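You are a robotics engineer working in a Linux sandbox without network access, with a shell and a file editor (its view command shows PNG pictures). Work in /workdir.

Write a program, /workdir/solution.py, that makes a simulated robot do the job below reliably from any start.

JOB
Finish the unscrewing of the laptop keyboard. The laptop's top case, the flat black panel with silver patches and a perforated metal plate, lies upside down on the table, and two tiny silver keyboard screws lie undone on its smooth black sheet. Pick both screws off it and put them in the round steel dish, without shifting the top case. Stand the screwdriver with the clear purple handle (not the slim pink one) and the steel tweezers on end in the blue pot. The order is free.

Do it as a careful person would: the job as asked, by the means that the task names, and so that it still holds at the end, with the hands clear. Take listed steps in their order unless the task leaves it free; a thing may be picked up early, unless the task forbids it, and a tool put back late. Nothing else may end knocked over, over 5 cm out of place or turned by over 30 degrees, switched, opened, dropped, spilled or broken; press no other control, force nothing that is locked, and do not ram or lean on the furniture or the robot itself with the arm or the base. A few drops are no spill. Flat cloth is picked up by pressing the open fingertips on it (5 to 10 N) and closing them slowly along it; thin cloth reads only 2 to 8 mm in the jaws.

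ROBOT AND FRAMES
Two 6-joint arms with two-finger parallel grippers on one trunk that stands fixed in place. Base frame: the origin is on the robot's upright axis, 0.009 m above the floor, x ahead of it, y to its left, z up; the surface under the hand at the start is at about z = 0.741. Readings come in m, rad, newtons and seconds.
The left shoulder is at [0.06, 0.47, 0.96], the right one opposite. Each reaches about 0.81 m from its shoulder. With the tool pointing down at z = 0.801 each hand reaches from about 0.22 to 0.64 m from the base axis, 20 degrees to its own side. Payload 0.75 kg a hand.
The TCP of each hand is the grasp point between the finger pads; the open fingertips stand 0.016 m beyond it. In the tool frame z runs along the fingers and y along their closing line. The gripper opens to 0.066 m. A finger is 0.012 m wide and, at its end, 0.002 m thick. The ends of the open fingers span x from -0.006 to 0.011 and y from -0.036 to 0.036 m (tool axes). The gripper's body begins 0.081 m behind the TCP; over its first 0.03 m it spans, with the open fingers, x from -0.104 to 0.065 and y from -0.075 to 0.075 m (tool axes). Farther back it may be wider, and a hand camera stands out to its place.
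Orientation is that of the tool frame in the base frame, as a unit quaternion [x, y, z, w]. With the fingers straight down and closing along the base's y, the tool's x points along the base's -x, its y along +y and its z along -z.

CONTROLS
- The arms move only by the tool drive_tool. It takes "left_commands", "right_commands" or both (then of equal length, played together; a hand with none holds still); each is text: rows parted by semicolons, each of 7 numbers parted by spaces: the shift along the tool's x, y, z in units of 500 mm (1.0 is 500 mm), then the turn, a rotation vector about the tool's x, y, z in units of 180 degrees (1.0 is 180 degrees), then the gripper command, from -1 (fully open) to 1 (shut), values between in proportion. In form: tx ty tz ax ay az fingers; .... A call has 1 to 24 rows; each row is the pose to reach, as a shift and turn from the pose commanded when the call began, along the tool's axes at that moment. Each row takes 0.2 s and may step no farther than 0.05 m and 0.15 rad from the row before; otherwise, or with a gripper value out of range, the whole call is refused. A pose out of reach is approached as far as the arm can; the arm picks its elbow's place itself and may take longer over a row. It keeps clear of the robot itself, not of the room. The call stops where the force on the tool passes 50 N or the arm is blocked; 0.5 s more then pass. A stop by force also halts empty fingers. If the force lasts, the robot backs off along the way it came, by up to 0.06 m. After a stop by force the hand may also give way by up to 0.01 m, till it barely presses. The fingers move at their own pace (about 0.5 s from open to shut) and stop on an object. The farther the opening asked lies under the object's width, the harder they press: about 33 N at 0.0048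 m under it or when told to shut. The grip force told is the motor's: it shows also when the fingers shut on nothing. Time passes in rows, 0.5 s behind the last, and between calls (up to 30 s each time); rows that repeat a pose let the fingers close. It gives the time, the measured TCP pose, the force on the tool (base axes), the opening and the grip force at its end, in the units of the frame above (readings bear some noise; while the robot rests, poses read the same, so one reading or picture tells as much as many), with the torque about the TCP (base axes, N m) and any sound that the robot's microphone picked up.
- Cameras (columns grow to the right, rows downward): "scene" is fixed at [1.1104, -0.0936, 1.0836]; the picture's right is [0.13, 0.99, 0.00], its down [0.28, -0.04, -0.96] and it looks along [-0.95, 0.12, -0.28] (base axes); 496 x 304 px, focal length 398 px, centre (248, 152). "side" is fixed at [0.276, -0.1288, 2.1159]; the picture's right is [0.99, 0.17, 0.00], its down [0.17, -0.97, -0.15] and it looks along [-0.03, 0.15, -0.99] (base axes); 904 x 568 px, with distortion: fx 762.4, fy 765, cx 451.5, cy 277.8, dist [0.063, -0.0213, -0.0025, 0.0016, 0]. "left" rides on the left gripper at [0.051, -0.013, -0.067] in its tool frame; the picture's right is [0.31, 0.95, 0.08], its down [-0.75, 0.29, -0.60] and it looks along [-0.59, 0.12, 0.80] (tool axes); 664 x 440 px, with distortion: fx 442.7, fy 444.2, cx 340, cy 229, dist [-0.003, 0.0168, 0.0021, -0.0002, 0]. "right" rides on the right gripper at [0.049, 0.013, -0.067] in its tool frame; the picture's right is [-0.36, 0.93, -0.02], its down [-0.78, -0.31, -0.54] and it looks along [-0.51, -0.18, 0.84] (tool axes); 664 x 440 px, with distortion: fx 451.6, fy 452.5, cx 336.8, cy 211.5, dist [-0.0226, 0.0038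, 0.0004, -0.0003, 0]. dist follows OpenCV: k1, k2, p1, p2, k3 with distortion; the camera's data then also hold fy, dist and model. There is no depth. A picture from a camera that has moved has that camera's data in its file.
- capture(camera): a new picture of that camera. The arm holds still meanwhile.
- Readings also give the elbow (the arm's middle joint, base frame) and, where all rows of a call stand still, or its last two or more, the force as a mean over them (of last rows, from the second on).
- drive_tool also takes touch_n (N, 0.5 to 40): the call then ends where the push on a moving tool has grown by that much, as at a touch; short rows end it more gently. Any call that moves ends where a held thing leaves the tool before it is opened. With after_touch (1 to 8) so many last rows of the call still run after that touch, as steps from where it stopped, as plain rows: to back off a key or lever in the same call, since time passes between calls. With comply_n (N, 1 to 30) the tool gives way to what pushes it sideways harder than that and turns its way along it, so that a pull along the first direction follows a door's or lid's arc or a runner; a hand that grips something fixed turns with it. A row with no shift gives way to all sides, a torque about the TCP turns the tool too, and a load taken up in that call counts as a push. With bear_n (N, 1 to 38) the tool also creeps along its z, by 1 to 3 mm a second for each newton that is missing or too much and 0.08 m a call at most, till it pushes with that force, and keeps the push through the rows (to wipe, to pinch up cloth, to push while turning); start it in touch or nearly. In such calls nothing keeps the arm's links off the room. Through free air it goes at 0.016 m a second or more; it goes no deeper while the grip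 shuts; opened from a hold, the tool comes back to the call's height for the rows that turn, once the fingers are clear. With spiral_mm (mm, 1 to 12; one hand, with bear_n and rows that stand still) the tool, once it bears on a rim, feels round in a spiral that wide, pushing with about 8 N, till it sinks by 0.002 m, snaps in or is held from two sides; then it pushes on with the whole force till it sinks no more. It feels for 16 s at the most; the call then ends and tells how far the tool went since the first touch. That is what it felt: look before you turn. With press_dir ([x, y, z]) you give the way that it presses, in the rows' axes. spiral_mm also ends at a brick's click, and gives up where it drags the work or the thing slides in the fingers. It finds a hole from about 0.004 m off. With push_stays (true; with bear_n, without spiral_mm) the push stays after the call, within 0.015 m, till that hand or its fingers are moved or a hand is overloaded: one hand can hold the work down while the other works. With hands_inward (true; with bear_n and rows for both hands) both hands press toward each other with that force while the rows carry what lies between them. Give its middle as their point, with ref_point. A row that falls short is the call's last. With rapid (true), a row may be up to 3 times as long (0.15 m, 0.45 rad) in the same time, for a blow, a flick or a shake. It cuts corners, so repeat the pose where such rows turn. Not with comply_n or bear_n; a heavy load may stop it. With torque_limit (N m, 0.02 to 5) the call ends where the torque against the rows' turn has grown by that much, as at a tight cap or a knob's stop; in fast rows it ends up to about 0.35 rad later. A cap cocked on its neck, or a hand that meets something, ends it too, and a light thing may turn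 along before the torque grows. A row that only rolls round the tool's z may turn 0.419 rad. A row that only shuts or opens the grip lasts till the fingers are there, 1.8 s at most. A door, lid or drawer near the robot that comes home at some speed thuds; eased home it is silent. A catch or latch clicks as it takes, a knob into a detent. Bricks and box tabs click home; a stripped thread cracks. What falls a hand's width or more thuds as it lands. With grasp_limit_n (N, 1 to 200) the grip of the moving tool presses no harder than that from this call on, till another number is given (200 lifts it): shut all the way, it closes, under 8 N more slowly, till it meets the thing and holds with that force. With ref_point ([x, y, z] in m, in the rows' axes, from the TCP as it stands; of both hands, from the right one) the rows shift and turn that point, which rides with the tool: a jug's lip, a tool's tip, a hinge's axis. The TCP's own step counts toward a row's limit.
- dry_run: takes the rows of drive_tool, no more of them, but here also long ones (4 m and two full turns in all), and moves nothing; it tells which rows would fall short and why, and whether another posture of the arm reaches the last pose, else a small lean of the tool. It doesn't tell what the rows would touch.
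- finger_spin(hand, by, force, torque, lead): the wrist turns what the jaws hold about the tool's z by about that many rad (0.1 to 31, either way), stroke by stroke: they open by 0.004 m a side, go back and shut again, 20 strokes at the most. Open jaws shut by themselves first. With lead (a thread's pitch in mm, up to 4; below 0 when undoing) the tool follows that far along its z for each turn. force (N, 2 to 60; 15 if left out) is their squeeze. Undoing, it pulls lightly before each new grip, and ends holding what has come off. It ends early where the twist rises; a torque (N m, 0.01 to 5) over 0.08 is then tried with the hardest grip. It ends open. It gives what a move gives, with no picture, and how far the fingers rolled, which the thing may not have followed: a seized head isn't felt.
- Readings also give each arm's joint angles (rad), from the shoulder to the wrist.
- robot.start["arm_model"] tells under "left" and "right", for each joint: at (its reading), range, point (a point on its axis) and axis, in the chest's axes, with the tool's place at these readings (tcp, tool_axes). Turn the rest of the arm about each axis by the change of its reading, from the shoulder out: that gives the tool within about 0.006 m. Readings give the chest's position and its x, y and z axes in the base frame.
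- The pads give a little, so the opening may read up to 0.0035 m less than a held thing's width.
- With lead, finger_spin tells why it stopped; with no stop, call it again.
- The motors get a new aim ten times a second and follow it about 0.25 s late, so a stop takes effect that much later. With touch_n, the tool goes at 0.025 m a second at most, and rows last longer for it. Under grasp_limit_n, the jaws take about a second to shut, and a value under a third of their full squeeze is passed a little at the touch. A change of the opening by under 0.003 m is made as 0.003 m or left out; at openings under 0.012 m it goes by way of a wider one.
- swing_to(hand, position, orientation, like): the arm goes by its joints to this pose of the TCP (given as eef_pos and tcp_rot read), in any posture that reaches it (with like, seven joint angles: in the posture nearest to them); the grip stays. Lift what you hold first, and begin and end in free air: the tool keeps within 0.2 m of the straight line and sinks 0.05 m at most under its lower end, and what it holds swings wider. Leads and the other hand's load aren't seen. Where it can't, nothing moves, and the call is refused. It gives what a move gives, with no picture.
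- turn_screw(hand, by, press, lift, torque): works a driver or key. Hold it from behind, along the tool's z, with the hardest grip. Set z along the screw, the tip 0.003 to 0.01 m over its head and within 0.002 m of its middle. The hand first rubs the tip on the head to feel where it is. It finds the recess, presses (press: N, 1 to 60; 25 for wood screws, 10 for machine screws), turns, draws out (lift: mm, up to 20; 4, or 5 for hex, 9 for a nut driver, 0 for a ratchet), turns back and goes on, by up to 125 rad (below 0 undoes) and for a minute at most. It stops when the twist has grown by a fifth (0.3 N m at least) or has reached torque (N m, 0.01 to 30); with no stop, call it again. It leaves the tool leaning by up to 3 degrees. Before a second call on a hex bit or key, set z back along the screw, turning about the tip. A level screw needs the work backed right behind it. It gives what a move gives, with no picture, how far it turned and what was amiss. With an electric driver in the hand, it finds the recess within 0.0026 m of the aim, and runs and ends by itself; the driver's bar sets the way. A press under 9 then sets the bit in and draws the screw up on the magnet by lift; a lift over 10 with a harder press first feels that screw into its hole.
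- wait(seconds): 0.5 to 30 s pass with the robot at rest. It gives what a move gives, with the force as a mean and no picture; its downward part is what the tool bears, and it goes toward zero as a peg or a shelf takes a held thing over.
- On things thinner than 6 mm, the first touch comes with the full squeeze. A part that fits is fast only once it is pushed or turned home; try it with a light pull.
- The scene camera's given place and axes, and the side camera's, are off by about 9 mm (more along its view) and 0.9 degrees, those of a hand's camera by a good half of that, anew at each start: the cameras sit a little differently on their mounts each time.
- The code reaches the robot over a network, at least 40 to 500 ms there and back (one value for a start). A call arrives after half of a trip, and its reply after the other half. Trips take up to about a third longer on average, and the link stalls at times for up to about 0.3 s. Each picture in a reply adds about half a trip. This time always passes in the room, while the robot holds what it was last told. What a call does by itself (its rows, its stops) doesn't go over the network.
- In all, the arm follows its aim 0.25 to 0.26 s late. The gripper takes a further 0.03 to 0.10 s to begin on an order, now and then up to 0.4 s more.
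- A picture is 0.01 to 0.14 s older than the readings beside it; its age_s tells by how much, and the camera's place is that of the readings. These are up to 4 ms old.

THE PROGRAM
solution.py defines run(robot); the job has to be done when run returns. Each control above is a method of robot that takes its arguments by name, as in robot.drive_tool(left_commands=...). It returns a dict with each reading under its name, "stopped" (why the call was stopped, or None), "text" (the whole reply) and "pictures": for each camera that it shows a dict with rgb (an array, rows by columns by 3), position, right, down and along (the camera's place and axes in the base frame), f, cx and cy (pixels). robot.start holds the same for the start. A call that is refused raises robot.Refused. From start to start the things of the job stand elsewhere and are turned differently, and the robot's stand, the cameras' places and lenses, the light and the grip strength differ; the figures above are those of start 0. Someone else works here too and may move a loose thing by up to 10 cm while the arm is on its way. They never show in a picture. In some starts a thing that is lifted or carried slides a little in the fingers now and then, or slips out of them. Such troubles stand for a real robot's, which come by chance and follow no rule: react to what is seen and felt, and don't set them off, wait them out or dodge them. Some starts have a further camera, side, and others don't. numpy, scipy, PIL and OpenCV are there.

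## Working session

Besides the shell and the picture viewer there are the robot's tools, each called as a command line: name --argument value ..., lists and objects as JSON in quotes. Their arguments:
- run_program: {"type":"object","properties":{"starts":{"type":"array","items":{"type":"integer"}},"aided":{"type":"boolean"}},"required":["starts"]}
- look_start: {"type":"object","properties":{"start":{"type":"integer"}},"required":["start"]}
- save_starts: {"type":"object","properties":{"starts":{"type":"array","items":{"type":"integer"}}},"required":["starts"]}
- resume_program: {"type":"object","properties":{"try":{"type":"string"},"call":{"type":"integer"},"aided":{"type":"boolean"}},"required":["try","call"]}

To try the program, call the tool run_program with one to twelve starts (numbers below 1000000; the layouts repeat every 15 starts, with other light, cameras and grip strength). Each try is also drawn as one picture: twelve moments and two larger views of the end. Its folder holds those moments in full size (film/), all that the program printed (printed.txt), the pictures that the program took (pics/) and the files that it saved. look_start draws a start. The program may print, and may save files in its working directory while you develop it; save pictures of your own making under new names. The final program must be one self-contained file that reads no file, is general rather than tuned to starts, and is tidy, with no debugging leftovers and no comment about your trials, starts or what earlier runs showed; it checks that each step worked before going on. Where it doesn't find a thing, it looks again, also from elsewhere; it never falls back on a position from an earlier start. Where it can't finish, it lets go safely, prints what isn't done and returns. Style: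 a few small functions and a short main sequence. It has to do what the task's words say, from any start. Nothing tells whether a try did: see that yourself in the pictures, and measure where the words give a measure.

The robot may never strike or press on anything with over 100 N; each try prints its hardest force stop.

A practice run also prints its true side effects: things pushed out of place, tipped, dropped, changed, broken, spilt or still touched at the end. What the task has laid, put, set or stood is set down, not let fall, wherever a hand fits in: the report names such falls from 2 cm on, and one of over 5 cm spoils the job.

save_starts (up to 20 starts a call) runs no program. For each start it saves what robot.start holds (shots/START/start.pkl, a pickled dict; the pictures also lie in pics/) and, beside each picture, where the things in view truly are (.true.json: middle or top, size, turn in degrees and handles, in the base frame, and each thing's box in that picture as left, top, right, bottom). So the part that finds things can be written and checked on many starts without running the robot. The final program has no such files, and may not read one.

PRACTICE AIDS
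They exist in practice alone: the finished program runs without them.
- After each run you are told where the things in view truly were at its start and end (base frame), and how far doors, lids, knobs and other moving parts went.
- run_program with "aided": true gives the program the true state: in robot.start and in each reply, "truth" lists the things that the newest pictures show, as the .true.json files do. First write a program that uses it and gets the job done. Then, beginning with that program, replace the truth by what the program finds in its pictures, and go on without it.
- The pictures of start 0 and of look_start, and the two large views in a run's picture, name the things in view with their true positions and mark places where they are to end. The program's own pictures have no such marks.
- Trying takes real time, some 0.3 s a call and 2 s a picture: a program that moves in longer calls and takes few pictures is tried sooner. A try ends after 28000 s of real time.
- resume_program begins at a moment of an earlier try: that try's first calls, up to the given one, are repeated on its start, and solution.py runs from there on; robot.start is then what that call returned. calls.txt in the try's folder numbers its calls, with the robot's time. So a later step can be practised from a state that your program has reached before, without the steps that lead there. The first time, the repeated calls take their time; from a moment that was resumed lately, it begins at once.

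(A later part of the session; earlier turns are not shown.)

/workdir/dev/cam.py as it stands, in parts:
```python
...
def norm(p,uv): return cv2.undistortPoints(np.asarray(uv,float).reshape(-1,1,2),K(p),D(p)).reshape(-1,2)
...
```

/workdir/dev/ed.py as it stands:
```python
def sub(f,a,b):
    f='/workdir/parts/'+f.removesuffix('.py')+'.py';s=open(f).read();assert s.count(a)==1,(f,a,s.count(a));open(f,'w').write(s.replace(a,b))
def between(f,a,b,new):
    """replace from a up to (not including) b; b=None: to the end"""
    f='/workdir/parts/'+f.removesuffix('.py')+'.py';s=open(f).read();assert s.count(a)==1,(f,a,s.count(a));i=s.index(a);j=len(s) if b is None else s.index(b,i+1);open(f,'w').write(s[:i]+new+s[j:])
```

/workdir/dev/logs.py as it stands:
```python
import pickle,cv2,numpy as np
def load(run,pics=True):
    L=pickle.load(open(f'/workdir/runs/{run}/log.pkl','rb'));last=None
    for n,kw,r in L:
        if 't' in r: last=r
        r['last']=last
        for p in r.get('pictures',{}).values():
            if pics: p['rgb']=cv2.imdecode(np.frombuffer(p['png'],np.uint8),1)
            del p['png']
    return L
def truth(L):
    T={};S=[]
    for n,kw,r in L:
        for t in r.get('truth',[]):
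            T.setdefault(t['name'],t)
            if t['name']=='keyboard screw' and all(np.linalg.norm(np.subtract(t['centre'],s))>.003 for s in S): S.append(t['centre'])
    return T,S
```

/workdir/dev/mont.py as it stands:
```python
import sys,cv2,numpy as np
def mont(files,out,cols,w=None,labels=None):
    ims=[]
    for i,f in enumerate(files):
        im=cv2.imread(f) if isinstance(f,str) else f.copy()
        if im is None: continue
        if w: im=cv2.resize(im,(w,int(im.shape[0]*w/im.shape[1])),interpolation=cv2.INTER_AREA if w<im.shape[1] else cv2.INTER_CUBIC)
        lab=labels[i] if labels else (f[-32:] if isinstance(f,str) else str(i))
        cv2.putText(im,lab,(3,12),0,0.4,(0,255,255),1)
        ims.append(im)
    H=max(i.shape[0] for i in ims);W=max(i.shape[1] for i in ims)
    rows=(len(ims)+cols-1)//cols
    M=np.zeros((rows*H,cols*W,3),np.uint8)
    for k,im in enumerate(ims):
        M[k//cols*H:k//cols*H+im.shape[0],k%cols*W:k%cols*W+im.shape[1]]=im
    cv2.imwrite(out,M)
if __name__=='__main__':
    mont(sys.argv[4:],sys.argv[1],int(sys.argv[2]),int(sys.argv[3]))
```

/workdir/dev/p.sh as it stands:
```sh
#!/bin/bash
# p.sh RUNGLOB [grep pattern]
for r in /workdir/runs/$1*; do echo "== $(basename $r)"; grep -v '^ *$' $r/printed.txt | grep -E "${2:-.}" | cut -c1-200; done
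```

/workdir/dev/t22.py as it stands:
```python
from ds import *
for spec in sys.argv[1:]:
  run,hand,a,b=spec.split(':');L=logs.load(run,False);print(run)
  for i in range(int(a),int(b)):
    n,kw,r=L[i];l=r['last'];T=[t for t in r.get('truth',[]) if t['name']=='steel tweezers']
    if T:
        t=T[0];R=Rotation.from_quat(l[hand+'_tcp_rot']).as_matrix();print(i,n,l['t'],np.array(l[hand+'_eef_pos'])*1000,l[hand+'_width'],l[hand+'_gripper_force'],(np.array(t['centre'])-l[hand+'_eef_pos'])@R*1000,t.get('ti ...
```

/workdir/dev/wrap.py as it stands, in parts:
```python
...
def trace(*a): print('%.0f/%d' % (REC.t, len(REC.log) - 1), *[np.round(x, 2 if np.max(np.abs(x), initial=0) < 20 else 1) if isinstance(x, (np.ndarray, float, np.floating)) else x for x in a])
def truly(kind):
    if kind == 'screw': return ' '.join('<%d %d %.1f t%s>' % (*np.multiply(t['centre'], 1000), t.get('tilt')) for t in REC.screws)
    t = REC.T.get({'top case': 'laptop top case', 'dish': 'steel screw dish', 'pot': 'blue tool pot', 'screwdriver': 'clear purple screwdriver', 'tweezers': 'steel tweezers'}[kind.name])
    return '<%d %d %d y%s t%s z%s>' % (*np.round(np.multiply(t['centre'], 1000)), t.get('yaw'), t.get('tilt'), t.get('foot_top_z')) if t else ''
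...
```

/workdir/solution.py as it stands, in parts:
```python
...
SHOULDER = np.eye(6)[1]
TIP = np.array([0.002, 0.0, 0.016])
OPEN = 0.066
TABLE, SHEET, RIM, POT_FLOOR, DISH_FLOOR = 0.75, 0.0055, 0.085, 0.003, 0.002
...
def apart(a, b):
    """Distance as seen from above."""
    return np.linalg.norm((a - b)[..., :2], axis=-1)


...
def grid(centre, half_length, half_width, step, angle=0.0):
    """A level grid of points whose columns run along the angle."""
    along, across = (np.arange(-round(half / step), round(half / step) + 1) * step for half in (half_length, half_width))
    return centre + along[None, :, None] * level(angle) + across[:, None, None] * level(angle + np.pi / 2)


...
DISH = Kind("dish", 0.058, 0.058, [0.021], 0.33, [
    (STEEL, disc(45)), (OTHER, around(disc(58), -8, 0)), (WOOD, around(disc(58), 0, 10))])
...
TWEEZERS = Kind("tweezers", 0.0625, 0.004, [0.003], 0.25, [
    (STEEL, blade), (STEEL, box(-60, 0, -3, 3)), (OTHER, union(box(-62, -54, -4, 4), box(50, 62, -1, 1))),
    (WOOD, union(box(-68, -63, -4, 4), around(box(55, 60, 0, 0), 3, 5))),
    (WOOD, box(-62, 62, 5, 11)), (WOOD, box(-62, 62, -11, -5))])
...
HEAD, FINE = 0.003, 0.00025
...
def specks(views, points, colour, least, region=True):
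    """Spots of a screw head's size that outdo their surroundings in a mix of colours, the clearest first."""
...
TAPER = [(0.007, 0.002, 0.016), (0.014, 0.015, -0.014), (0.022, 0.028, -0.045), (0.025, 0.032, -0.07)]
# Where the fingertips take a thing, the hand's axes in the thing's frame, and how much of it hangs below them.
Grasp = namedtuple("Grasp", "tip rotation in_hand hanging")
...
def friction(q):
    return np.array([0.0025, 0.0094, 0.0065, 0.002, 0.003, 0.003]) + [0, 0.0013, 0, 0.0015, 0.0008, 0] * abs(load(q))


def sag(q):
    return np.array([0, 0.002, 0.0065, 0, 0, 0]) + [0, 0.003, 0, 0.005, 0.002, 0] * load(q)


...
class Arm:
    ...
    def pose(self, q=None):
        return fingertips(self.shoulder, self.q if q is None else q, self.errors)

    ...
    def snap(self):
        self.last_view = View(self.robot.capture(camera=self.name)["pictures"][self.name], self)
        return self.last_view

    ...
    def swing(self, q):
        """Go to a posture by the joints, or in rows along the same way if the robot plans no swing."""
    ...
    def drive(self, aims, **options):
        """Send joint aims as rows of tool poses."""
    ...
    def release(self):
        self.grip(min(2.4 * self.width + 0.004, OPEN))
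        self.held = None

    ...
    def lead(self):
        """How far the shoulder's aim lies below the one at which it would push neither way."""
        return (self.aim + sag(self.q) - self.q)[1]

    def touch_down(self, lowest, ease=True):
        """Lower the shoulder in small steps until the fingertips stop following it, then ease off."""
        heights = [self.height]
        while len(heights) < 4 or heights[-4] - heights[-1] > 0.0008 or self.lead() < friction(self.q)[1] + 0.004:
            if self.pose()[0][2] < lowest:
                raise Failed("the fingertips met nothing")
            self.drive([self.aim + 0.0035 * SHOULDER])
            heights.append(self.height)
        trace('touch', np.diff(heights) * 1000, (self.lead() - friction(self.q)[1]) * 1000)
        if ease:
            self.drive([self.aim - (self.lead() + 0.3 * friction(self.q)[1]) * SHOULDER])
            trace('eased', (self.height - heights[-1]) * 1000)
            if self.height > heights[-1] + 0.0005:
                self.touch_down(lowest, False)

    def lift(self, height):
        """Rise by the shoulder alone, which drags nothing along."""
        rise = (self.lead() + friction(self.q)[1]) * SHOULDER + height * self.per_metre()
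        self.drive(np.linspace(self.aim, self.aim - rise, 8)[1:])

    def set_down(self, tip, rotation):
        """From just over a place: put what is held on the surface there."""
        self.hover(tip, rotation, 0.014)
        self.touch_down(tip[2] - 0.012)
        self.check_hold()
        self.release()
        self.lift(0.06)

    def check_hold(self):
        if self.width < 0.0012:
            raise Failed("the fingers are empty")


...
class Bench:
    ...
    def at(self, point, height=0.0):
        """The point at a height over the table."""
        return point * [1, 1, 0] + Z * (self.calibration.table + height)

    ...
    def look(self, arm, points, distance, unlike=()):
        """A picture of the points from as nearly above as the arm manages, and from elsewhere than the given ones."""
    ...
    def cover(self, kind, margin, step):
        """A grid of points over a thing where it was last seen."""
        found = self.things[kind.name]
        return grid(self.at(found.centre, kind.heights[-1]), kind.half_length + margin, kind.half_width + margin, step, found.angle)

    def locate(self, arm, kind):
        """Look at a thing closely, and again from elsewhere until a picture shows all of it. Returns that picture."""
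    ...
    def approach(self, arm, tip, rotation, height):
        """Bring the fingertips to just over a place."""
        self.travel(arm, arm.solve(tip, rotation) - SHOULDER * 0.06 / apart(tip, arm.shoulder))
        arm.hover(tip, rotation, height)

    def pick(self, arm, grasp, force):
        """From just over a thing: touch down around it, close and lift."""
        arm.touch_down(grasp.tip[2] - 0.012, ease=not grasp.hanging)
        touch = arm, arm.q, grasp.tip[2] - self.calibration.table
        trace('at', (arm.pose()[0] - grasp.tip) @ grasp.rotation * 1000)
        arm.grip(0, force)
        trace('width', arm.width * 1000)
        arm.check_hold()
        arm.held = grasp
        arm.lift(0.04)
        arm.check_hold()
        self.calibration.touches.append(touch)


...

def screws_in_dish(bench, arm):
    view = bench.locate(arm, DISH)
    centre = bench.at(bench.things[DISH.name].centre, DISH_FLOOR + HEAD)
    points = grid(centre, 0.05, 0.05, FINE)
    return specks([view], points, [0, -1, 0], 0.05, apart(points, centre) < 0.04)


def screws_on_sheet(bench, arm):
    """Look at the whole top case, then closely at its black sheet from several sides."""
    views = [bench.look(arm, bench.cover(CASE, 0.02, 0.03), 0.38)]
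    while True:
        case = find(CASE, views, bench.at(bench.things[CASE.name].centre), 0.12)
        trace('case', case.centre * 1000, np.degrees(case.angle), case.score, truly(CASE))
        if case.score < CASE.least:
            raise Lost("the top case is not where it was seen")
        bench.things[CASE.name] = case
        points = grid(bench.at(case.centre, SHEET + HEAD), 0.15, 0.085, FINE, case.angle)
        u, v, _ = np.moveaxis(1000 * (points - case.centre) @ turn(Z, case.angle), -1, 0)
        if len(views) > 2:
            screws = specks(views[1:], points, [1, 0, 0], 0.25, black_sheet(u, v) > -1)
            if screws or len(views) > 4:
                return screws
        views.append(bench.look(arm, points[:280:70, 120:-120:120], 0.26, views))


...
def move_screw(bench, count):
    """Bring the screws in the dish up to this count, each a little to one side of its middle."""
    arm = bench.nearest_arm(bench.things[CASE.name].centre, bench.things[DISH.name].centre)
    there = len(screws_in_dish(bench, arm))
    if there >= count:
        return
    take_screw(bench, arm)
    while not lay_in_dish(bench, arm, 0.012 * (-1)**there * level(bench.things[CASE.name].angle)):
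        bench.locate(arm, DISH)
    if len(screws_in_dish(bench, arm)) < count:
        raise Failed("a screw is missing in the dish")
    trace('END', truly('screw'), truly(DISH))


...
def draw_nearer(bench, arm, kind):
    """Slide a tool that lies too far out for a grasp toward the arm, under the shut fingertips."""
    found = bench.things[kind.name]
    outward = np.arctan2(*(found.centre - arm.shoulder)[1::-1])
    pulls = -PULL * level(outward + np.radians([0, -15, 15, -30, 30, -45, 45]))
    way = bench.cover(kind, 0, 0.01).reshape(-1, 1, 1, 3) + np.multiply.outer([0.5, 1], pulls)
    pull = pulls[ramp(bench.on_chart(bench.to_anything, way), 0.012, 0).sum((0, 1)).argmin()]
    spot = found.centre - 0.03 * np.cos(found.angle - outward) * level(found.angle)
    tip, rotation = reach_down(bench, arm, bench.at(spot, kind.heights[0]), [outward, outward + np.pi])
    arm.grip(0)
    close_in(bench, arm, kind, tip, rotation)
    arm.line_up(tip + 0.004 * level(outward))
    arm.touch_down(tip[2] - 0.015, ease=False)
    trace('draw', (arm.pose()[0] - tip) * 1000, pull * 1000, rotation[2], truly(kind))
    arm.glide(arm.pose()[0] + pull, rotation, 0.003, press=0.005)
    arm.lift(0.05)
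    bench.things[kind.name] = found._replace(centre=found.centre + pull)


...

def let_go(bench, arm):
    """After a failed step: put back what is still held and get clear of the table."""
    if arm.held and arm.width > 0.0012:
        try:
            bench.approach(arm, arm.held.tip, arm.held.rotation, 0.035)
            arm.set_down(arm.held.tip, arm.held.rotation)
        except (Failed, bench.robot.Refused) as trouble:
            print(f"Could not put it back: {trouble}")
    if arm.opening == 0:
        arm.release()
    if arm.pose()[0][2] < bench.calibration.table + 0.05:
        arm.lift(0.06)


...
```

```bash
cd /workdir/dev && python3 t22.py 019_start70:left:0:6 018_start70:left:252:260 018_start70:left:281:288 018_start70:left:370:380; python3 - <<'E'
import logs
L=logs.load('019_start70',False)
print(L[4][2]['text']);print(L[5][1]);print(L[5][2]['text'])
E
cat > /tmp/x.py <<'E'
def run(robot):
    arm = Arm(robot, "left"); arm.opening = 0; q = arm.q.copy(); arm.aim = q - sag(q) - friction(q) * SHOULDER
    def show(t): trace(t, arm.width * 1000, arm.height * 1000, truly(TWEEZERS))
    try:
        for i in range(12):
            arm.drive(np.linspace(arm.aim, arm.aim - 0.02 * SHOULDER, 6)[1:]); arm.snap(); show('up')
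        for i in range(3):
            arm.swing(q); arm.snap(); show('down')
            arm.swing(q - 0.07 * SHOULDER); arm.snap(); show('up')
    except Failed as e: print(e)
E
cd /workdir; cat parts/*.py /tmp/x.py dev/wrap.py > solution.py
```

```text
019_start70
0 start 325.3 [631.6 698.1 815.3] 0.0077 25.3 [56.97  1.26  9.75] 5 [0.797, 0.8] []
1 wait 326.9 [631.5 698.1 815.1] 0.0077 25.0 [56.08  0.76  9.64] 5 [0.796, 0.8] []
2 wait 328.6 [631.5 698.1 815.1] 0.0077 25.1 [56.08  0.76  9.64] 5 [0.796, 0.8] []
3 wait 330.2 [631.5 698.1 815.1] 0.0077 24.6 [56.08  0.76  9.64] 5 [0.796, 0.8] []
4 wait 331.9 [631.5 698.1 815.1] 0.0077 25.1 [56.08  0.76  9.64] 5 [0.796, 0.8] []
5 swing_to 333.2 [637.2 700.4 847.1] 0.0 0.0 [ 60.61 -23.06  76.92] 0 [0.76, 0.761] []
018_start70
252 drive_tool 319.3 [622.8 694.8 777.1] 0.0262 1.3 [56.92  0.66 10.32] 0 [0.76, 0.761] []
253 drive_tool 320.1 [622.5 694.8 776.8] 0.0262 0.8 [56.7   0.88 10.1 ] 0 [0.76, 0.761] []
254 drive_tool 323.2 [620.8 693.4 776.3] 0.0077 25.0 [56.33  0.96  9.62] 0 [0.76, 0.761] []
255 drive_tool 325.3 [631.6 698.1 815.4] 0.0077 24.8 [56.99  1.25  9.85] 5 [0.797, 0.8] []
256 swing_to 326.8 [637.1 700.6 847.2] 0.0 0.1 [61.31 -5.34 79.02] 0 [0.76, 0.761] []
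257 drive_tool 328.7 [639.  701.2 852.4] 0.0042 0.2 [62.72 -8.55 83.71] 0 [0.76, 0.761] []
258 drive_tool 334.2 [637.4 700.6 847. ] 0.0658 0.0 [61.52 -5.78 78.7 ] 0 [0.76, 0.761] []
259 swing_to 336.0 [ 437.4  810.1 1074.1] 0.0658 0.1 [-198.7   199.11  233.5 ] 0 [0.76, 0.761] []
018_start70
281 drive_tool 362.1 [635.  705.6 776.9] 0.0262 0.3 [44.38  1.23 15.57] 0 [0.76, 0.761] []
282 drive_tool 363.0 [634.8 705.6 776.9] 0.0262 1.4 [44.26  1.39 15.59] 0 [0.76, 0.761] []
283 drive_tool 365.7 [634.2 705.5 775.4] 0.0073 25.8 [43.68  0.79 14.11] 2 [0.76, 0.761] []
284 drive_tool 367.7 [644.7 710.  820. ] 0.0073 26.1 [43.42  1.24 13.35] 6 [0.803, 0.807] []
285 swing_to 368.8 [646.5 710.8 827.8] 0.0 0.1 [42.45 -5.21 65.96] 0 [0.76, 0.761] []
286 drive_tool 370.9 [645.  710.  822.8] 0.0038 0.1 [42.04 -2.21 61.36] 0 [0.76, 0.761] []
287 drive_tool 372.9 [654.5 714.3 881.2] 0.0038 0.1 [ 49.15 -33.45 113.24] 0 [0.76, 0.761] []
018_start70
370 drive_tool 478.1 [562.2 757.  774.9] 0.0259 0.2 [56.26 -0.04 17.85] 0 [0.76, 0.761] []
371 drive_tool 478.9 [562.4 757.2 774.5] 0.0255 0.1 [56.12 -0.32 17.43] 0 [0.76, 0.761] []
372 drive_tool 481.6 [562.4 757.2 774.7] 0.0077 25.7 [55.89  0.68 17.7 ] 0 [0.76, 0.761] []
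373 drive_tool 483.8 [571.9 761.8 815.3] 0.0077 25.9 [55.8   1.01 17.33] 4 [0.8, 0.804] []
374 swing_to 485.0 [577.8 765.  846. ] 0.0077 26.2 [56.18  1.71 17.18] 7 [0.831, 0.838] []
375 swing_to 486.8 [541.6 833.8 927.8] 0.0077 25.6 [51.2   3.84 17.14] 46 [0.867, 0.926] []
376 drive_tool 491.6 [491.2 845.3 975.9] 0.0077 25.6 [48.73 -0.21 19.71] 66 [0.875, 0.981] []
377 drive_tool 496.3 [ 422.1  836.9 1025.6] 0.0077 25.5 [50.03 -3.65 21.43] 85 [0.91, 1.034] []
378 swing_to 497.2 [ 421.9  839.  1008.7] 0.0077 25.3 [50.06 -4.07 21.06] 83 [0.892, 1.017] []
379 wait 498.6 [ 422.3  838.4 1007.7] 0.0077 25.4 [49.93 -3.69 21.3 ] 83 [0.891, 1.016] []
t: 331.9
left_eef_pos: [0.6315, 0.6981, 0.8151]
left_tcp_rot: [0.453, 0.888, -0.001, 0.076]
left_ft_force: [32.1, 14.8, -3.2]
left_mean force: [33.27, 14.38, -3.53]
left_ft_torque: [-0.13, 0.42, -0.02]
left_width: 0.0077
left_gripper_force: 25.1
left_joint angles: [-0.417, 1.131, 0.0, 0.511, 0.119, 1.405, -1.375]
left_elbow: [0.331, 0.59, 1.034]
right_eef_pos: [0.3476, -0.47, 1.1419]
right_tcp_rot: [0.002, 0.998, 0.001, 0.064]
right_ft_force: [2.6, 0.2, -5.6]
right_mean force: [2.08, 0.35, -5.93]
right_ft_torque: [-0.07, -0.32, -0.02]
right_width: 0.0661
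right_gripper_force: 0.2
right_joint angles: [0.0, -0.288, 0.0, 1.604, 0.002, 1.698, 0.002]
right_elbow: [0.032, -0.4701, 1.2649]
chest position: [0.0, -0.0001, 0.9599]
chest axes: [[1.0, 0.0, 0.0], [0.0, 1.0, 0.0], [0.0, 0.0, 1.0]]
{'hand': 'left', 'position': [0.6435311938397528, 0.7027339465724567, 0.8817523606867513], 'orientation': [0.45438113194526325, 0.8829690283244205, 0.04213170682668817, 0.11012902084300893], 'like': [-0.417, 1.061, 0.0, 0.51, 0.119, 1.407, -1.375]}
t: 333.2
left_eef_pos: [0.6372, 0.7004, 0.8471]
left_tcp_rot: [0.454, 0.886, 0.019, 0.092]
left_ft_force: [17.8, 8.2, 1.8]
left_ft_torque: [-0.23, 0.43, -0.03]
left_width: 0.0
left_gripper_force: 0.0
left_joint angles: [-0.417, 1.073, 0.0, 0.522, 0.119, 1.401, -1.375]
left_elbow: [0.3268, 0.5891, 1.0509]
right_eef_pos: [0.3476, -0.47, 1.1419]
right_tcp_rot: [0.002, 0.998, 0.001, 0.064]
right_ft_force: [-2.8, 0.4, -4.9]
right_ft_torque: [-0.01, -0.18, 0.0]
right_width: 0.0661
right_gripper_force: 0.0
right_joint angles: [0.0, -0.288, 0.0, 1.604, 0.002, 1.698, 0.002]
right_elbow: [0.032, -0.4701, 1.2649]
chest position: [0.0, -0.0001, 0.9599]
chest axes: [[1.0, 0.0, 0.0], [0.0, 1.0, 0.0], [0.0, 0.0, 1.0]]
stopped (left hand): the held thing left the tool; the commanded pose is now the measured one
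```

resume_program --try "018_start70" --call 255 --aided true

```text
start 70: the program ran to its end; ended at 327 s after 1 calls; force stops 0; side effects: none; picture: runs/020_start70/film.png
truly, at the start (base frame, m): steel screw dish middle [0.368, 0.671, 0.771], turned 59.0 degrees; clear purple screwdriver middle [0.182, 0.838, 0.765], turned -50.0 degrees; blue tool pot middle [0.417, 0.827, 0.802], turned -92.0 degrees; steel tweezers middle [0.643, 0.766, 0.76], turned 124.0 degrees; old laptop keyboard middle [0.563, 0.549, 0.763], turned -34.0 degrees; laptop top case middle [0.566, 0.556, 0.764], turned -34.0 degrees; silver foil tape middle [0.599, 0.565, 0.766], turned to -0.0 degrees (shut 0.0, open 150.0); touchpad ribbon fold middle [0.539, 0.638, 0.77], turned to -0.0 degrees (shut 0.0, open 80.0); touchpad ribbon end middle [0.531, 0.659, 0.775], turned to -0.0 degrees (shut 0.0, open 80.0); touchpad ribbon root middle [0.566, 0.632, 0.768], turned to -0.5 degrees (shut 0.0, open 80.0); keyboard ribbon root middle [0.593, 0.614, 0.771], turned to -1.8 degrees (shut 0.0, open 80.0); keyboard ribbon fold middle [0.598, 0.624, 0.776], turned to -1.6 degrees (shut 0.0, open 80.0); keyboard ribbon end middle [0.604, 0.637, 0.781], turned to -0.0 degrees (shut 0.0, open 80.0)
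truly, at the end (base frame, m): steel screw dish middle [0.371, 0.665, 0.771], turned 59.0 degrees; clear purple screwdriver middle [0.182, 0.838, 0.765], turned -50.0 degrees; blue tool pot middle [0.417, 0.827, 0.802], turned -92.0 degrees; steel tweezers middle [0.605, 0.743, 0.76], turned 122.0 degrees; tweezer leaf middle [0.608, 0.739, 0.765], turned to -0.0 degrees (shut 0.0, open 3.0); keyboard ribbon end middle [0.606, 0.637, 0.78], turned to -0.3 degrees (shut 0.0, open 80.0); keyboard ribbon fold middle [0.6, 0.623, 0.776], turned to -2.6 degrees (shut 0.0, open 80.0); keyboard ribbon root middle [0.596, 0.613, 0.771], turned to -2.8 degrees (shut 0.0, open 80.0); touchpad ribbon root middle [0.568, 0.631, 0.768], turned to -1.2 degrees (shut 0.0, open 80.0); touchpad ribbon fold middle [0.541, 0.638, 0.769], turned to -0.6 degrees (shut 0.0, open 80.0); silver foil tape middle [0.601, 0.564, 0.766], turned to -0.0 degrees (shut 0.0, open 150.0); laptop top case middle [0.568, 0.555, 0.764], turned -33.0 degrees; old laptop keyboard middle [0.566, 0.549, 0.763], turned -33.0 degrees; yellow-capped precision screwdriver middle [0.682, 0.897, 0.765], turned 58.0 degrees; slim pink screwdriver middle [0.667, 0.925, 0.763], turned -124.0 degrees; thick black screwdriver middle [0.666, 0.975, 0.769], turned 57.0 degrees
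truly, parts that move: silver foil tape turns from 0 (shut) to 150 (open) degrees: -0 at the start, -0 to -0 on the way, -0 at the end; touchpad ribbon fold turns from 0 (shut) to 80 (open) degrees: -0 at the start, -0.6 to -0 on the way, -0.6 at the end; touchpad ribbon end turns from 0 (shut) to 80 (open) degrees: -0 at the start, -0 to -0 on the way, -0 at the end; touchpad ribbon root turns from 0 (shut) to 80 (open) degrees: -0.5 at the start, -1.2 to -0.5 on the way, -1.2 at the end; keyboard ribbon root turns from 0 (shut) to 80 (open) degrees: -1.8 at the start, -2.8 to -1.8 on the way, -2.8 at the end; keyboard ribbon fold turns from 0 (shut) to 80 (open) degrees: -1.6 at the start, -2.6 to -1.6 on the way, -2.6 at the end; keyboard ribbon end turns from 0 (shut) to 80 (open) degrees: -0 at the start, -0.3 to -0 on the way, -0.3 at the end; tweezer leaf turns from 0 (shut) to 3 (open) degrees: 0.1 at the start, -0 to 0.1 on the way, -0 at the end
```

```bash
cd /workdir; dev/p.sh 020; cd dev; python3 t22.py 020_start70:left:0:2;  python3 - <<'E'
import logs
L=logs.load('020_start70',False)
print(L[1][1]);print(L[1][2]['text'][:600])
E
```

```text
== 020_start70
STOPPED 1 stopped in row 4 (left hand): the held thing left the tool; the commanded pose is now the measured one
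stopped in row 4 (left hand): the held thing left the tool; the commanded pose is now the measured one
327/1 real time 2.51 cpu 0.29
020_start70
0 start 325.3 [631.6 698.1 815.3] 0.0077 25.3 [56.97  1.26  9.75] 5 [0.797, 0.8] []
1 drive_tool 326.8 [634.2 699.2 827.4] 0.0 0.1 [61.33 -3.39 59.51] 0 [0.76, 0.761] []
{'left_commands': '-0.000899 0.001468 -0.004759 -0.001235 -0.000270 0.000150 1.000000; -0.001795 0.002917 -0.009525 -0.002470 -0.000541 0.000300 1.000000; -0.002687 0.004347 -0.014297 -0.003705 -0.000811 0.000450 1.000000; -0.003576 0.005759 -0.019075 -0.004941 -0.001081 0.000600 1.000000; -0.004461 0.007151 -0.023859 -0.006176 -0.001351 0.000750 1.000000'}
t: 326.8
left_eef_pos: [0.6342, 0.6992, 0.8274]
left_tcp_rot: [0.454, 0.887, 0.006, 0.08]
left_ft_force: [-28.6, -12.7, -0.3]
left_ft_torque: [0.09, -0.42, 0.06]
left_width: 0.0
left_gripper_force: 0.1
left_joint angles: [-0.417, 1.124, 0.0, 0.485, 0.119, 1.424, -1.375]
left_elbow: [0.3311, 0.59, 1.0361]
right_eef_pos: [0.3476, -0.47, 1.1419]
right_tcp_rot: [0.002, 0.998, 0.001, 0.064]
right_ft_force: [-3.2, -0.3, -3.2]
right_ft_torque: [0.05, -0.18, -0.01]
right_width: 0.0661
right_gripper_force: 0.0
right_joint angles: [0.0, -0.288, 0.0, 1.604, 0.002, 1.698, 0.002]
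right_elbow: [0.032, -0.47
```

```bash
cd /workdir; for r in runs/01[3-8]*; do echo -n "$(basename $r) "; grep "specks \[0, -1, 0\]" $r/printed.txt | sed -E 's/.*0\] \[/[/' | tr '\n' '|'; echo; done; cat dev/ds.py dev/t23.py
```

```text
013_start60 
013_start61 
013_start62 
013_start63 
013_start64 
013_start65 
013_start66 
013_start67 
014_start68 [] 0.0|[] 0.0|[0.25] 0.0|
014_start69 [] 0.0|[] -0.0|[0.31] -0.0|
014_start70 [] 0.01|[] 0.0|[0.25] -0.0|
014_start71 [] 0.0|[] 0.01|[0.46] 0.0|
014_start72 [] 0.0|[] 0.0|[0.32] 0.0|
014_start73 [] 0.01|[] 0.0|[0.67] 0.01|
014_start74 [] 0.0|[] 0.0|[0.22] 0.0|
014_start75 [] 0.0|[] 0.0|[0.65] 0.0|
014_start76 
014_start77 [] 0.0|[] 0.0|[0.33] 0.0|
014_start78 [] 0.0|[] 0.0|[] 0.0|[] 0.0|
014_start79 [] 0.0|[] 0.0|[0.33] 0.0|
016_start28 [] 0.0|[0.43] 0.0|[0.44] 0.0|[0.75 0.44] 0.0|
016_start64 [] 0.0|[0.44] 0.0|[0.3] 0.0|[0.49 0.29] -0.0|
016_start68 [] 0.0|[0.26] 0.01|[0.23] 0.0|[0.26 0.09] 0.0|
016_start70 [] 0.01|[0.22] -0.0|[0.25] -0.0|[0.1  0.06] 0.0|
016_start71 [] 0.0|[0.32] 0.0|[0.34] 0.01|[0.38 0.38] 0.01|
016_start75 [] 0.0|[0.35] 0.0|[0.34] 0.0|[0.49 0.43] 0.0|
016_start76 [] 0.0|[0.18] -0.0|[0.14] -0.0|[0.19 0.11] -0.0|
016_start78 [] 0.0|[0.21] 0.0|[0.2] 0.0|[0.44 0.2 ] 0.0|
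017_start28 [] 0.0|[0.61] 0.0|[0.59] 0.0|[0.57 0.4 ] 0.0|
017_start55 [] 0.0|[0.29] 0.0|[0.25] -0.0|[0.4  0.27] 0.0|
017_start64 [] 0.0|[0.32] 0.0|[0.31] 0.0|[0.5  0.32] 0.0|
017_start70 [] 0.0|[0.22] 0.0|[0.26] -0.0|[0.32 0.09] -0.0|
017_start71 [] 0.0|[0.47] 0.01|[0.36] 0.01|[0.39 0.29] 0.0|
017_start73 [] 0.0|[0.77] 0.01|[0.73] 0.0|[0.71 0.7 ] 0.0|
018_start25 [] -0.0|[0.15] -0.0|[0.06] -0.0|[0.22] -0.0|[0.24] 0.03|[0.26 0.24] -0.0|
018_start55 [] 0.01|[0.3] 0.0|[0.3] 0.01|[0.38 0.28] 0.0|
018_start70 [] -0.0|[0.15] 0.0|[0.17] 0.0|[0.33 0.07] 0.0|
import sys,glob,os,time;sys.path.insert(0,'/workdir/dev')
import pickle,logs
from mont import mont
from types import SimpleNamespace as NS
for _f in sorted(glob.glob('/workdir/parts/*.py')): exec(compile(open(_f).read(),_f,'exec'))
np.set_printoptions(precision=2,suppress=True,linewidth=190)
cv2.setNumThreads(1)
def trace(*a): pass
def truly(k): return ''
class FakeArm:
    def __init__(s,n): s.name=n;m=-1 if n=='left' else 1;s.signs=np.array([m,1,1,m,1,m]);s.shoulder=np.array([.06,-.47*m,.96]);s.errors=np.zeros(18);s.bracket=np.zeros(3)
RUNS=[f.split('/')[-1] for f in sorted(glob.glob('/workdir/runs/00[56]_*'))]
def dataset(run):
    L=logs.load(run);T,S=logs.truth(L);A={n:FakeArm(n) for n in('left','right')};V=[]
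    for n,kw,r in L:
        if n=='capture' and kw['camera'] in A:
            h=kw['camera'];a=A[h];a.q=np.delete(r['last'][h+'_joint angles'],2)*a.signs;a.width=r['last'][h+'_width'];v=View(r['pictures'][h],a);v.aim=kw.get('aim') or (None if run<'007' or abs(a.q[1:]-SWEEP).max(1).min()<.07 else 'x');V+=[v]*(a.width>.06 and v.axes[2,2]<-.5).__bool__()
    f=f'/workdir/dev/{run}_c.pkl'
    if not os.path.exists(f):
        t=time.time()
        for a in A.values():
            W=[v for v in V if v.arm is a and not v.aim]
            if W: a.bracket=fit_bracket(W)
        C=Calibration(list(A.values()));z=T['blue tool pot']['foot_top_z'][0]
        for v in V:
            if not v.aim: C.add(v)
        C.solve();z0=C.table;g0=np.array([v.gaze(z) for v in C.views])
        for v in V:
            if v.aim: C.add(v)
        C.solve();print(run,len(V),'table err sweep %.1f all %.1f'%((z0-z)*1000,(C.table-z)*1000),'shift max %.1f'%(np.linalg.norm(g0-[v.gaze(z) for v in C.views[:len(g0)]],axis=1).max()*1000),round(time.time()-t))
        pickle.dump(([(a.errors,a.bracket) for a in A.values()],[(v.position,v.axes) for v in V],C.table),open(f,'wb'))
    E,P,table=pickle.load(open(f,'rb'))
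    for a,e in zip(A.values(),E): a.errors,a.bracket=e
    for v,p in zip(V,P): v.position,v.axes=p
    return V,T,S,table
if __name__=='__main__':
    for r in RUNS[int(sys.argv[1])::2]: dataset(r)
def seen(run,names=None):
    """Recorded calls of the perception functions: (name, call index, args, result), with Views rebuilt."""
    L=logs.load(run);K={k.name:k for k in (CASE,DISH,POT,SCREWDRIVER,TWEEZERS)}
    def heavy(x):
        if isinstance(x,tuple) and x[0]=='View':
            v=View.__new__(View);v.__dict__.update(x[4]);v.arm=FakeArm(x[2]);v.arm.bracket=x[3];v.index=x[1];v.rgb=list(L[x[1]][2]['pictures'].values())[0]['rgb'];v.truth=L[x[1]][2].get('truth',[]);return v
        if isinstance(x,tuple) and x[0]=='Kind': return K[x[1]]
        return [heavy(y) for y in x] if isinstance(x,list) else x
    return L,[(n,i,heavy(a),r) for n,i,a,r in pickle.load(open(f'/workdir/runs/{run}/seen.pkl','rb')) if not names or n in names]
NAMES={'top case':'laptop top case','dish':'steel screw dish','pot':'blue tool pot','screwdriver':'clear purple screwdriver','tweezers':'steel tweezers'}
def surveyed(run):
    """first survey of a run: views, truth at start, table"""
    if run<'007':
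        V,T,S,table=dataset(run);return [v for v in V if not v.aim],T,table
    L,S=seen(run,['find']);return S[0][2][1],logs.truth(L)[0],S[0][2][2][2]
ALL=RUNS+[f.split('/')[-2] for f in sorted(glob.glob('/workdir/runs/*/seen.pkl'))]
from ds import *
ims=[]
for spec in sys.argv[1:]:
    run,*cs=spec.split(':');L,S=seen(run,['specks'])
    for n,i,a,r in S:
        if str(i) in cs:
            for v in a[0]: ims.append(v.sample(a[1],v.rgb)[0][::-1,:,::-1])
mont(ims,'/workdir/v/m.png',4)
```

```bash
cd /workdir; for r in runs/01[3-8]*; do echo -n "$(basename $r) "; grep "specks \[1, 0, 0\]" $r/printed.txt | sed -E 's/.*0\] \[/[/' | tr '\n' '|'; echo; done
```

```text
013_start60 
013_start61 
013_start62 
013_start63 
013_start64 
013_start65 
013_start66 
013_start67 
014_start68 [0.73 0.56] 0.0|[0.65] -0.0|
014_start69 [0.77 0.74] 0.01|[0.58] -0.0|
014_start70 [0.67 0.62] 0.01|[0.6] -0.0|
014_start71 [0.71 0.41] 0.02|[0.54] -0.0|
014_start72 [0.64 0.47] 0.02|[0.43] -0.0|
014_start73 [0.39 0.36] 0.01|[0.41] -0.0|
014_start74 [0.65 0.49] 0.01|[0.44] 0.0|
014_start75 [0.68 0.59] 0.02|[0.41] -0.0|
014_start76 
014_start77 [0.54 0.25] 0.0|[0.47] -0.0|
014_start78 
014_start79 [0.73 0.6 ] 0.02|[0.49] 0.0|
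016_start28 [0.59 0.36] 0.02|[0.54] 0.0|[0.32] 0.01|[0.59] 0.0|
016_start64 [0.65 0.46] 0.01|[0.47] -0.0|[0.66] 0.01|[0.55] 0.0|
016_start68 [0.71 0.55] 0.02|[0.56] -0.0|[0.56] 0.01|[0.64] -0.0|
016_start70 [0.66 0.61] 0.01|[0.61] -0.0|[0.62] 0.01|[0.45] -0.0|
016_start71 [0.63 0.31] 0.01|[0.44] -0.0|[0.28] 0.01|[0.43] -0.0|
016_start75 [0.68 0.57] 0.03|[0.49] -0.0|[0.6] 0.05|[0.45] -0.0|
016_start76 [0.73 0.7 ] 0.02|[0.47] -0.0|[0.48] 0.01|[0.48] -0.0|
016_start78 [0.61 0.42] 0.02|[0.45] -0.0|[0.63] 0.01|[0.44] -0.0|
017_start28 [0.59 0.35] 0.01|[0.51] 0.0|[0.35] 0.01|[0.55] 0.0|
017_start55 [0.7  0.62] 0.05|[0.42] -0.0|[0.61] 0.04|[0.54] -0.0|
017_start64 [0.64 0.48] 0.01|[0.47] 0.0|[0.49] 0.01|[0.52] -0.0|
017_start70 [0.67 0.64] 0.02|[0.62] -0.0|[0.62] 0.01|[0.46] -0.0|
017_start71 [0.68 0.41] 0.01|[0.47] -0.0|[0.4] 0.01|[0.44] -0.0|
017_start73 [0.41 0.37] 0.01|[0.45] -0.0|[0.36] 0.01|[0.42] 0.0|
018_start25 [0.72 0.7 ] 0.01|[0.65] -0.0|[0.7] 0.04|[0.53] -0.0|[] 0.01|[] 0.01|[] 0.01|
018_start55 [0.71 0.61] 0.05|[0.44] -0.0|[0.62] 0.05|[0.53] -0.0|
018_start70 [0.66 0.62] 0.01|[0.58] -0.0|[0.61] 0.01|[0.44] -0.0|
```

```bash
cd /workdir/dev; cat > t24.py <<'E'
from ds import *
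import glob
name=sys.argv[1]
for pat in sys.argv[2:]:
 for d in sorted(glob.glob('/workdir/runs/'+pat+'*')):
  run=os.path.basename(d)
  if not os.path.exists(d+'/log.pkl'): continue
  try: L=logs.load(run,False)
  except Exception: continue
  last=None;out=[]
  for i,(n,kw,r) in enumerate(L):
    for t in r.get('truth',[]):
        if t['name']==name:
            c=np.r_[np.array(t['centre'][:2])*1000,t['yaw']]
            if last is not None and np.abs(c-last).max()>.4: out.append('%d:%s%s%s'%(i,n[:2],'G' if 'grasp_limit_n' in kw else '',np.round(c-last).astype(int)))
            last=c
  print(run,*out)
E
python3 t24.py 'laptop top case' 013 014 016 017 018; echo; python3 t24.py 'steel screw dish' 016 017 018
```

```text
013_start60
013_start61 184:drG[ 0 -1  0]
013_start62
013_start63 157:dr[ 0 -1  0]
013_start64
013_start65
013_start66
013_start67 100:drG[0 1 0]
014_start68
014_start69
014_start70
014_start71
014_start72 138:drG[1 1 0]
014_start73
014_start74
014_start75
014_start77
014_start78
014_start79
016_start28 191:drG[ 0 -1  0]
016_start64 144:dr[0 1 0] 145:drG[ 0  1 -1] 206:drG[0 1 0]
016_start68 126:drG[ 0 -1  0] 186:drG[0 1 0]
016_start70 100:drG[ 2 -1  1]
016_start71 85:drG[-1  0  0] 144:drG[1 0 0]
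016_start75 146:drG[0 1 0]
016_start76 212:drG[0 1 0]
016_start78 164:drG[ 0 -1  0]
017_start28
017_start55
017_start64 141:dr[-1  0  0]
017_start70
017_start71 85:drG[-1  0  0]
017_start73 127:drG[1 0 0]
018_start25
018_start55
018_start70 100:drG[1 0 1] 166:drG[ 1 -1  0]

016_start28 150:dr[1 0 0] 152:dr[0 1 0] 154:drG[-4  2 -1] 155:dr[ 0 -1  0] 204:dr[0 1 0] 207:dr[1 1 0] 209:drG[-4  2  0] 210:dr[1 0 0]
016_start64 166:drG[1 0 1] 230:drG[ 0 -2  0]
016_start68 142:dr[-1 -1  0] 143:dr[1 0 0] 145:dr[-1  0  0] 146:drG[ 0 -4  1] 205:dr[1 0 0] 206:drG[-1  1 -1]
016_start70 121:dr[1 0 0] 125:drG[ 1 -3  0] 188:dr[1 0 0] 189:dr[-1  1  0]
016_start71 162:dr[ 0 -1  0]
016_start75 183:dr[-1 -2  0] 184:dr[1 1 0] 186:dr[0 1 0] 190:drG[ 0  0 -1] 191:dr[-1  0  0] 252:dr[1 1 0] 254:dr[ 0 -1  0] 259:dr[-1  0  0] 263:dr[1 0 0] 266:dr[0 1 0] 267:drG[-5  0  0]
016_start76 171:drG[ 0 -4  0] 230:dr[ 0 -1  0] 233:drG[-1  0  0]
016_start78 119:drG[-3 -1  0] 186:drG[-4 -1  0]
017_start28 160:drG[-3  2 -1] 161:dr[-1 -1  0] 212:dr[ 0 -1  0] 213:dr[0 1 0] 215:dr[ 0 -1  0] 217:dr[1 1 0] 226:drG[-3  3  0] 227:dr[-1  0  0]
017_start55 128:dr[1 0 0] 130:drG[ 0 -2  0] 193:dr[-1 -1  0] 196:dr[1 0 0] 197:drG[ 0 -2  0]
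017_start64 161:dr[0 1 0] 162:dr[ 0 -1  0] 163:drG[ 0 -1  0] 219:dr[0 1 0] 232:dr[ 0 -1  0] 233:dr[0 1 0] 234:drG[ 0 -5  0] 235:dr[0 1 0]
017_start70 132:dr[1 0 0] 134:drG[ 0 -3  0] 196:dr[1 1 0] 198:drG[ 0 -4  0] 199:dr[0 1 0]
017_start71 108:drG[ 0 -1  0] 167:drG[ 0 -4  0] 168:dr[-1  0  0]
017_start73 148:drG[-2  1 -1] 149:dr[-1  0  0] 208:drG[-2  2  1] 209:dr[ 0 -1  0]
018_start25 122:dr[1 0 0] 123:drG[ 0 -2  0] 189:drG[ 0 -1  0]
018_start55 136:dr[ 0 -1  0] 137:drG[0 1 0] 206:drG[ 0 -5  0]
018_start70 124:dr[1 0 0] 127:drG[ 1 -3  0] 189:dr[1 0 0] 192:drG[ 0 -3  0]
```

```bash
cd /workdir/dev; cat > t25.py <<'E'
from ds import *
import glob
for pat in sys.argv[1:]:
 for d in sorted(glob.glob('/workdir/runs/'+pat+'*')):
  run=os.path.basename(d)
  try: L=logs.load(run,False)
  except Exception: continue
  for i,(n,kw,r) in enumerate(L):
    if kw.get('grasp_limit_n')==7:
        h='left' if 'left_commands' in kw else 'right'
        P=np.array([L[j][2]['last'][h+'_eef_pos'] for j in (i-2,i-1,i)])*1000
        C=[[np.r_[np.array(t['centre'][:2])*1000,t['yaw']] for t in L[j][2].get('truth',[]) if t['name']=='laptop top case'] for j in (i-1,i)]
        sh=np.array([.06,.47 if h=='left' else -.47]);R=Rotation.from_quat(r[h+'_tcp_rot']).as_matrix();rad=(P[0,:2]/1000-sh);rr=np.linalg.norm(rad)
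        print(run,i,'r %.2f'%rr,'y.rad %.2f'%(R[:2,1]@rad/rr),'ease',P[1]-P[0],'close',P[2]-P[1],'case',C[1][0]-C[0][0] if C[0] and C[1] else '', 'F',np.array(L[i-1][2][h+'_ft_force']),r[h+'_width'])
E
python3 t25.py 016 017 018
```

```text
016_start28 132 r 0.43 y.rad 0.81 ease [0.  0.1 0.2] close [0.3 0.8 0.4] case [0. 0. 0.] F [-5.3 -6.5 -4.8] 0.0037
016_start28 191 r 0.48 y.rad 0.85 ease [0.2 0.  0.2] close [-0.3  0.5  0.3] case [ 0. -1.  0.] F [ 1.5  0.5 -0.5] 0.0037
016_start64 145 r 0.40 y.rad 0.85 ease [0.  0.9 0. ] close [0.2 0.5 0.1] case [ 0.  1. -1.] F [ 4.4  8.  -3.2] 0.0038
016_start64 206 r 0.45 y.rad 0.88 ease [-0.1 -0.3  0. ] close [ 0.5 -0.2  0. ] case [0. 1. 0.] F [ 1.7  4.1 -3. ] 0.0038
016_start68 126 r 0.31 y.rad 0.93 ease [0. 0. 0.] close [-0.2  0.3  0.1] case [ 0. -1.  0.] F [-1.8 -2.8 -0.7] 0.0039
016_start68 186 r 0.37 y.rad 0.94 ease [-0.1  0.2  0. ] close [0.3 1.2 0.2] case [0. 1. 0.] F [-0.2 -3.1 -0.5] 0.0039
016_start70 100 r 0.45 y.rad -0.81 ease [ 0.   0.  -0.1] close [0.1 0.  0.1] case [ 2. -1.  1.] F [-4.7 -0.7 -0.8] 0.0038
016_start70 163 r 0.41 y.rad -0.72 ease [ 0.   0.1 -0.2] close [ 0.1 -0.2  0.1] case [0. 0. 0.] F [ 4.3 -0.9 -3. ] 0.0038
016_start71 85 r 0.37 y.rad 0.15 ease [-0.4  0.1  0.3] close [ 0.  -0.6  0.1] case [-1.  0.  0.] F [ 0.9  1.2 -3.7] 0.0035
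016_start71 144 r 0.41 y.rad 0.29 ease [-0.1 -0.1  0.2] close [ 0.4 -0.6  0.1] case [1. 0. 0.] F [11.  -2.4 -1.6] 0.0038
016_start75 146 r 0.36 y.rad 0.74 ease [-0.3 -0.2  0. ] close [-1.3  0.   0.1] case [0. 1. 0.] F [ 0.3  0.4 -6.6] 0.0039
016_start75 232 r 0.42 y.rad 0.79 ease [0.  0.  0.1] close [ 0.1 -0.1  0. ] case [0. 0. 0.] F [ 3.5  6.3 -2. ] 0.0039
016_start76 147 r 0.38 y.rad 0.77 ease [-0.1  0.1 -0.1] close [0.1 0.1 0.1] case [0. 0. 0.] F [-2.4 -4.2 -1. ] 0.0037
016_start76 212 r 0.44 y.rad 0.82 ease [-0.2  0.2 -0.2] close [0.3 0.1 0.1] case [0. 1. 0.] F [ 3.7  4.5 -1.9] 0.0037
016_start78 98 r 0.27 y.rad 0.03 ease [-0.1  0.   0.1] close [ 1.  -0.5  0.3] case [0. 0. 0.] F [-2.3  0.6 -2.2] 0.0037
016_start78 164 r 0.27 y.rad -0.22 ease [-0.1  0.   0.1] close [-0.4 -0.7  0.4] case [ 0. -1.  0.] F [ 1.4  1.5 -1.5] 0.0037
017_start28 133 r 0.43 y.rad 0.81 ease [ 0.5 -0.7  0.4] close [0.4 0.2 0.6] case [0. 0. 0.] F [-1.7 -3.  -3.8] 0.0037
017_start28 199 r 0.48 y.rad 0.84 ease [ 0.1 -0.2  0.2] close [-0.2 -0.2  0. ] case [0. 0. 0.] F [ 1.5  0.1 -6.1] 0.0037
017_start55 104 r 0.41 y.rad -0.72 ease [ 0.   0.1 -0.1] close [-0.7  0.8  0.2] case [0. 0. 0.] F [ 6.6  0.2 -5.4] 0.0038
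017_start55 170 r 0.45 y.rad -0.81 ease [-0.1  0.  -0.1] close [-0.1 -0.2  0.1] case [0. 0. 0.] F [-0.7 -1.  -3.4] 0.0038
017_start64 144 r 0.40 y.rad 0.85 ease [ 0.2 -0.2  0. ] close [-0.4  0.9  0.2] case [0. 0. 0.] F [-0.3 -1.3 -4. ] 0.0038
017_start64 202 r 0.45 y.rad 0.88 ease [0.1 0.1 0.1] close [0.5 1.1 0.1] case [0. 0. 0.] F [ 0.5  2.4 -1.6] 0.0038
017_start70 107 r 0.45 y.rad -0.81 ease [ 0.1  0.  -0.1] close [ 0.  -0.2  0.2] case [0. 0. 0.] F [ 1.4  0.5 -1.3] 0.0038
017_start70 175 r 0.41 y.rad -0.72 ease [ 0.   0.  -0.2] close [ 0.  -0.2  0.1] case [0. 0. 0.] F [ 3.8  0.3 -2.2] 0.0038
017_start71 85 r 0.37 y.rad 0.14 ease [-0.4  0.1  0.3] close [ 0.2 -0.6  0.2] case [-1.  0.  0.] F [-1.2  0.7 -2.6] 0.0035
017_start71 146 r 0.41 y.rad 0.29 ease [-0.1  0.   0.3] close [0.1 0.1 0. ] case [0. 0. 0.] F [ 2.7  0.1 -2. ] 0.0038
017_start73 127 r 0.43 y.rad 0.82 ease [ 0.  -0.2  0.2] close [ 0.1 -0.1  0.1] case [1. 0. 0.] F [-1.2 -2.7 -1.4] 0.0039
017_start73 189 r 0.48 y.rad 0.85 ease [ 0.1 -0.1  0.3] close [0.8 0.4 0.1] case [0. 0. 0.] F [ 3.7  4.8 -2.3] 0.0039
018_start25 99 r 0.45 y.rad -0.81 ease [ 0.   0.  -0.1] close [1.1 0.1 0.2] case [0. 0. 0.] F [ 0.1 -0.4  0.2] 0.0039
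018_start25 163 r 0.41 y.rad -0.72 ease [-0.1 -0.1 -0.1] close [-1.7  0.   0.1] case [0. 0. 0.] F [14.6  1.8 -3.3] 0.0039
018_start55 109 r 0.41 y.rad -0.72 ease [-0.1  0.1 -0.1] close [-0.3  0.4  0.3] case [0. 0. 0.] F [ 5.9  0.2 -5.2] 0.0038
018_start55 180 r 0.45 y.rad -0.81 ease [ 0.   0.1 -0.1] close [0.  0.6 0.1] case [0. 0. 0.] F [ 2.3 -0.6 -2.9] 0.0038
018_start70 100 r 0.45 y.rad -0.81 ease [ 0.  -0.1 -0.1] close [0.2 0.  0.1] case [1. 0. 1.] F [6.  0.7 0.4] 0.0038
018_start70 166 r 0.41 y.rad -0.73 ease [ 0.1  0.  -0.1] close [ 0.  -0.1  0.1] case [ 1. -1.  0.] F [ 6.6  1.7 -2.9] 0.0038
```

```bash
cd /workdir; grep -h eased runs/01[3-8]*/printed.txt | awk '{print $3}' | sort -n | uniq -c | tr '\n' ';'; cd dev; python3 - <<'E'
from ed import *
sub('d_arm','def touch_down(self, lowest, ease=True):','def touch_down(self, lowest, ease=EASE):')
sub('d_arm','''        if ease:
            self.drive([self.aim - (self.lead() + 0.3 * friction(self.q)[1]) * SHOULDER])''','''        if ease > 0:
            self.drive([self.aim - (self.lead() + ease * friction(self.q)[1]) * SHOULDER])''')
sub('d_arm','''            if self.height > heights[-1] + 0.0005:
                self.touch_down(lowest, False)''','''            if self.height > heights[-1] + 0.0007:
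                self.touch_down(lowest, ease - 0.4)''')
sub('d_arm','''# Where the fingertips take a thing''','''# The share of the shoulder's friction by which a touch is taken back, so that the fingers rest lightly.
EASE = 0.75
# Where the fingertips take a thing''')
sub('e_bench','ease=not grasp.hanging)','ease=0 if grasp.hanging else EASE)')
sub('g_tools','ease=False)','ease=0)')
between('f_screws','def screws_in_dish','def screws_on_sheet','''def screws_in_dish(bench, arm, expected):
    """Count the screws in the dish, looking again from elsewhere while there seem to be too few."""
    views = [bench.locate(arm, DISH)]
    centre = bench.at(bench.things[DISH.name].centre, DISH_FLOOR + HEAD)
    points = grid(centre, 0.05, 0.05, FINE)
    while True:
        count = max(len(specks([view], points, [0, -1, 0], 0.035, apart(points, centre) < 0.04)) for view in views)
        if count >= expected or len(views) > 2:
            return count
        views.append(bench.look(arm, bench.cover(DISH, 0.02, 0.02), 0.25, views))


''')
sub('f_screws','there = len(screws_in_dish(bench, arm))','there = screws_in_dish(bench, arm, count - 1)')
sub('f_screws','if len(screws_in_dish(bench, arm)) < count:','if screws_in_dish(bench, arm, there + 1) < count:')
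sub('f_screws','[1, 0, 0], 0.25, black_sheet','[1, 0, 0], 0.14, black_sheet')
between('h_main','def let_go','def run(robot)','''def put_back(bench, arm):
    if arm.held and arm.width > EMPTY:
        bench.approach(arm, arm.held.tip, arm.held.rotation, 0.035)
        arm.set_down(arm.held.tip, arm.held.rotation)


def get_clear(bench, arm):
    if arm.opening == 0:
        arm.release()
    if arm.pose()[0][2] < bench.calibration.table + 0.05:
        arm.lift(0.06)


def trouble_with(name, step, *details):
    """Run a step, and return what went wrong in it."""
    try:
        step(*details)
    except Exception as trouble:
        print(f"{name}: {trouble}")
        if not isinstance(trouble, Failed): print(_tb.format_exc())  # dev
        return trouble


def attempt(bench, name, step, *details):
    """Try a step a few times, letting go safely after each failure, and tell whether it worked."""
    for _ in range(5):
        trouble = trouble_with(name, step, bench, *details)
        if not trouble:
            return True
        for arm in bench.arms:
            trouble_with("putting back", put_back, bench, arm)
            trouble_with("getting clear", get_clear, bench, arm)
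        if isinstance(trouble, Lost):
            break
    return False


''')
sub('d_arm','if self.width < 0.0012:','if self.width < EMPTY:')
sub('a_kin','OPEN = 0.066','OPEN, EMPTY = 0.066, 0.0012')
E
cd /workdir; cat parts/*.py dev/wrap.py > solution.py; python3 -c "import solution"
```

```text
      1 -0.3;     11 -0.2;     39 -0.1;     48 0.0;     30 0.1;     27 0.2;     12 0.3;      6 0.4;      2 0.5;      1 0.6;      2 0.7;      1 0.9;      1 1.5;      1 1.6;      1 2.9;      1 4.4;      1 5.6;      1 10.8;
```

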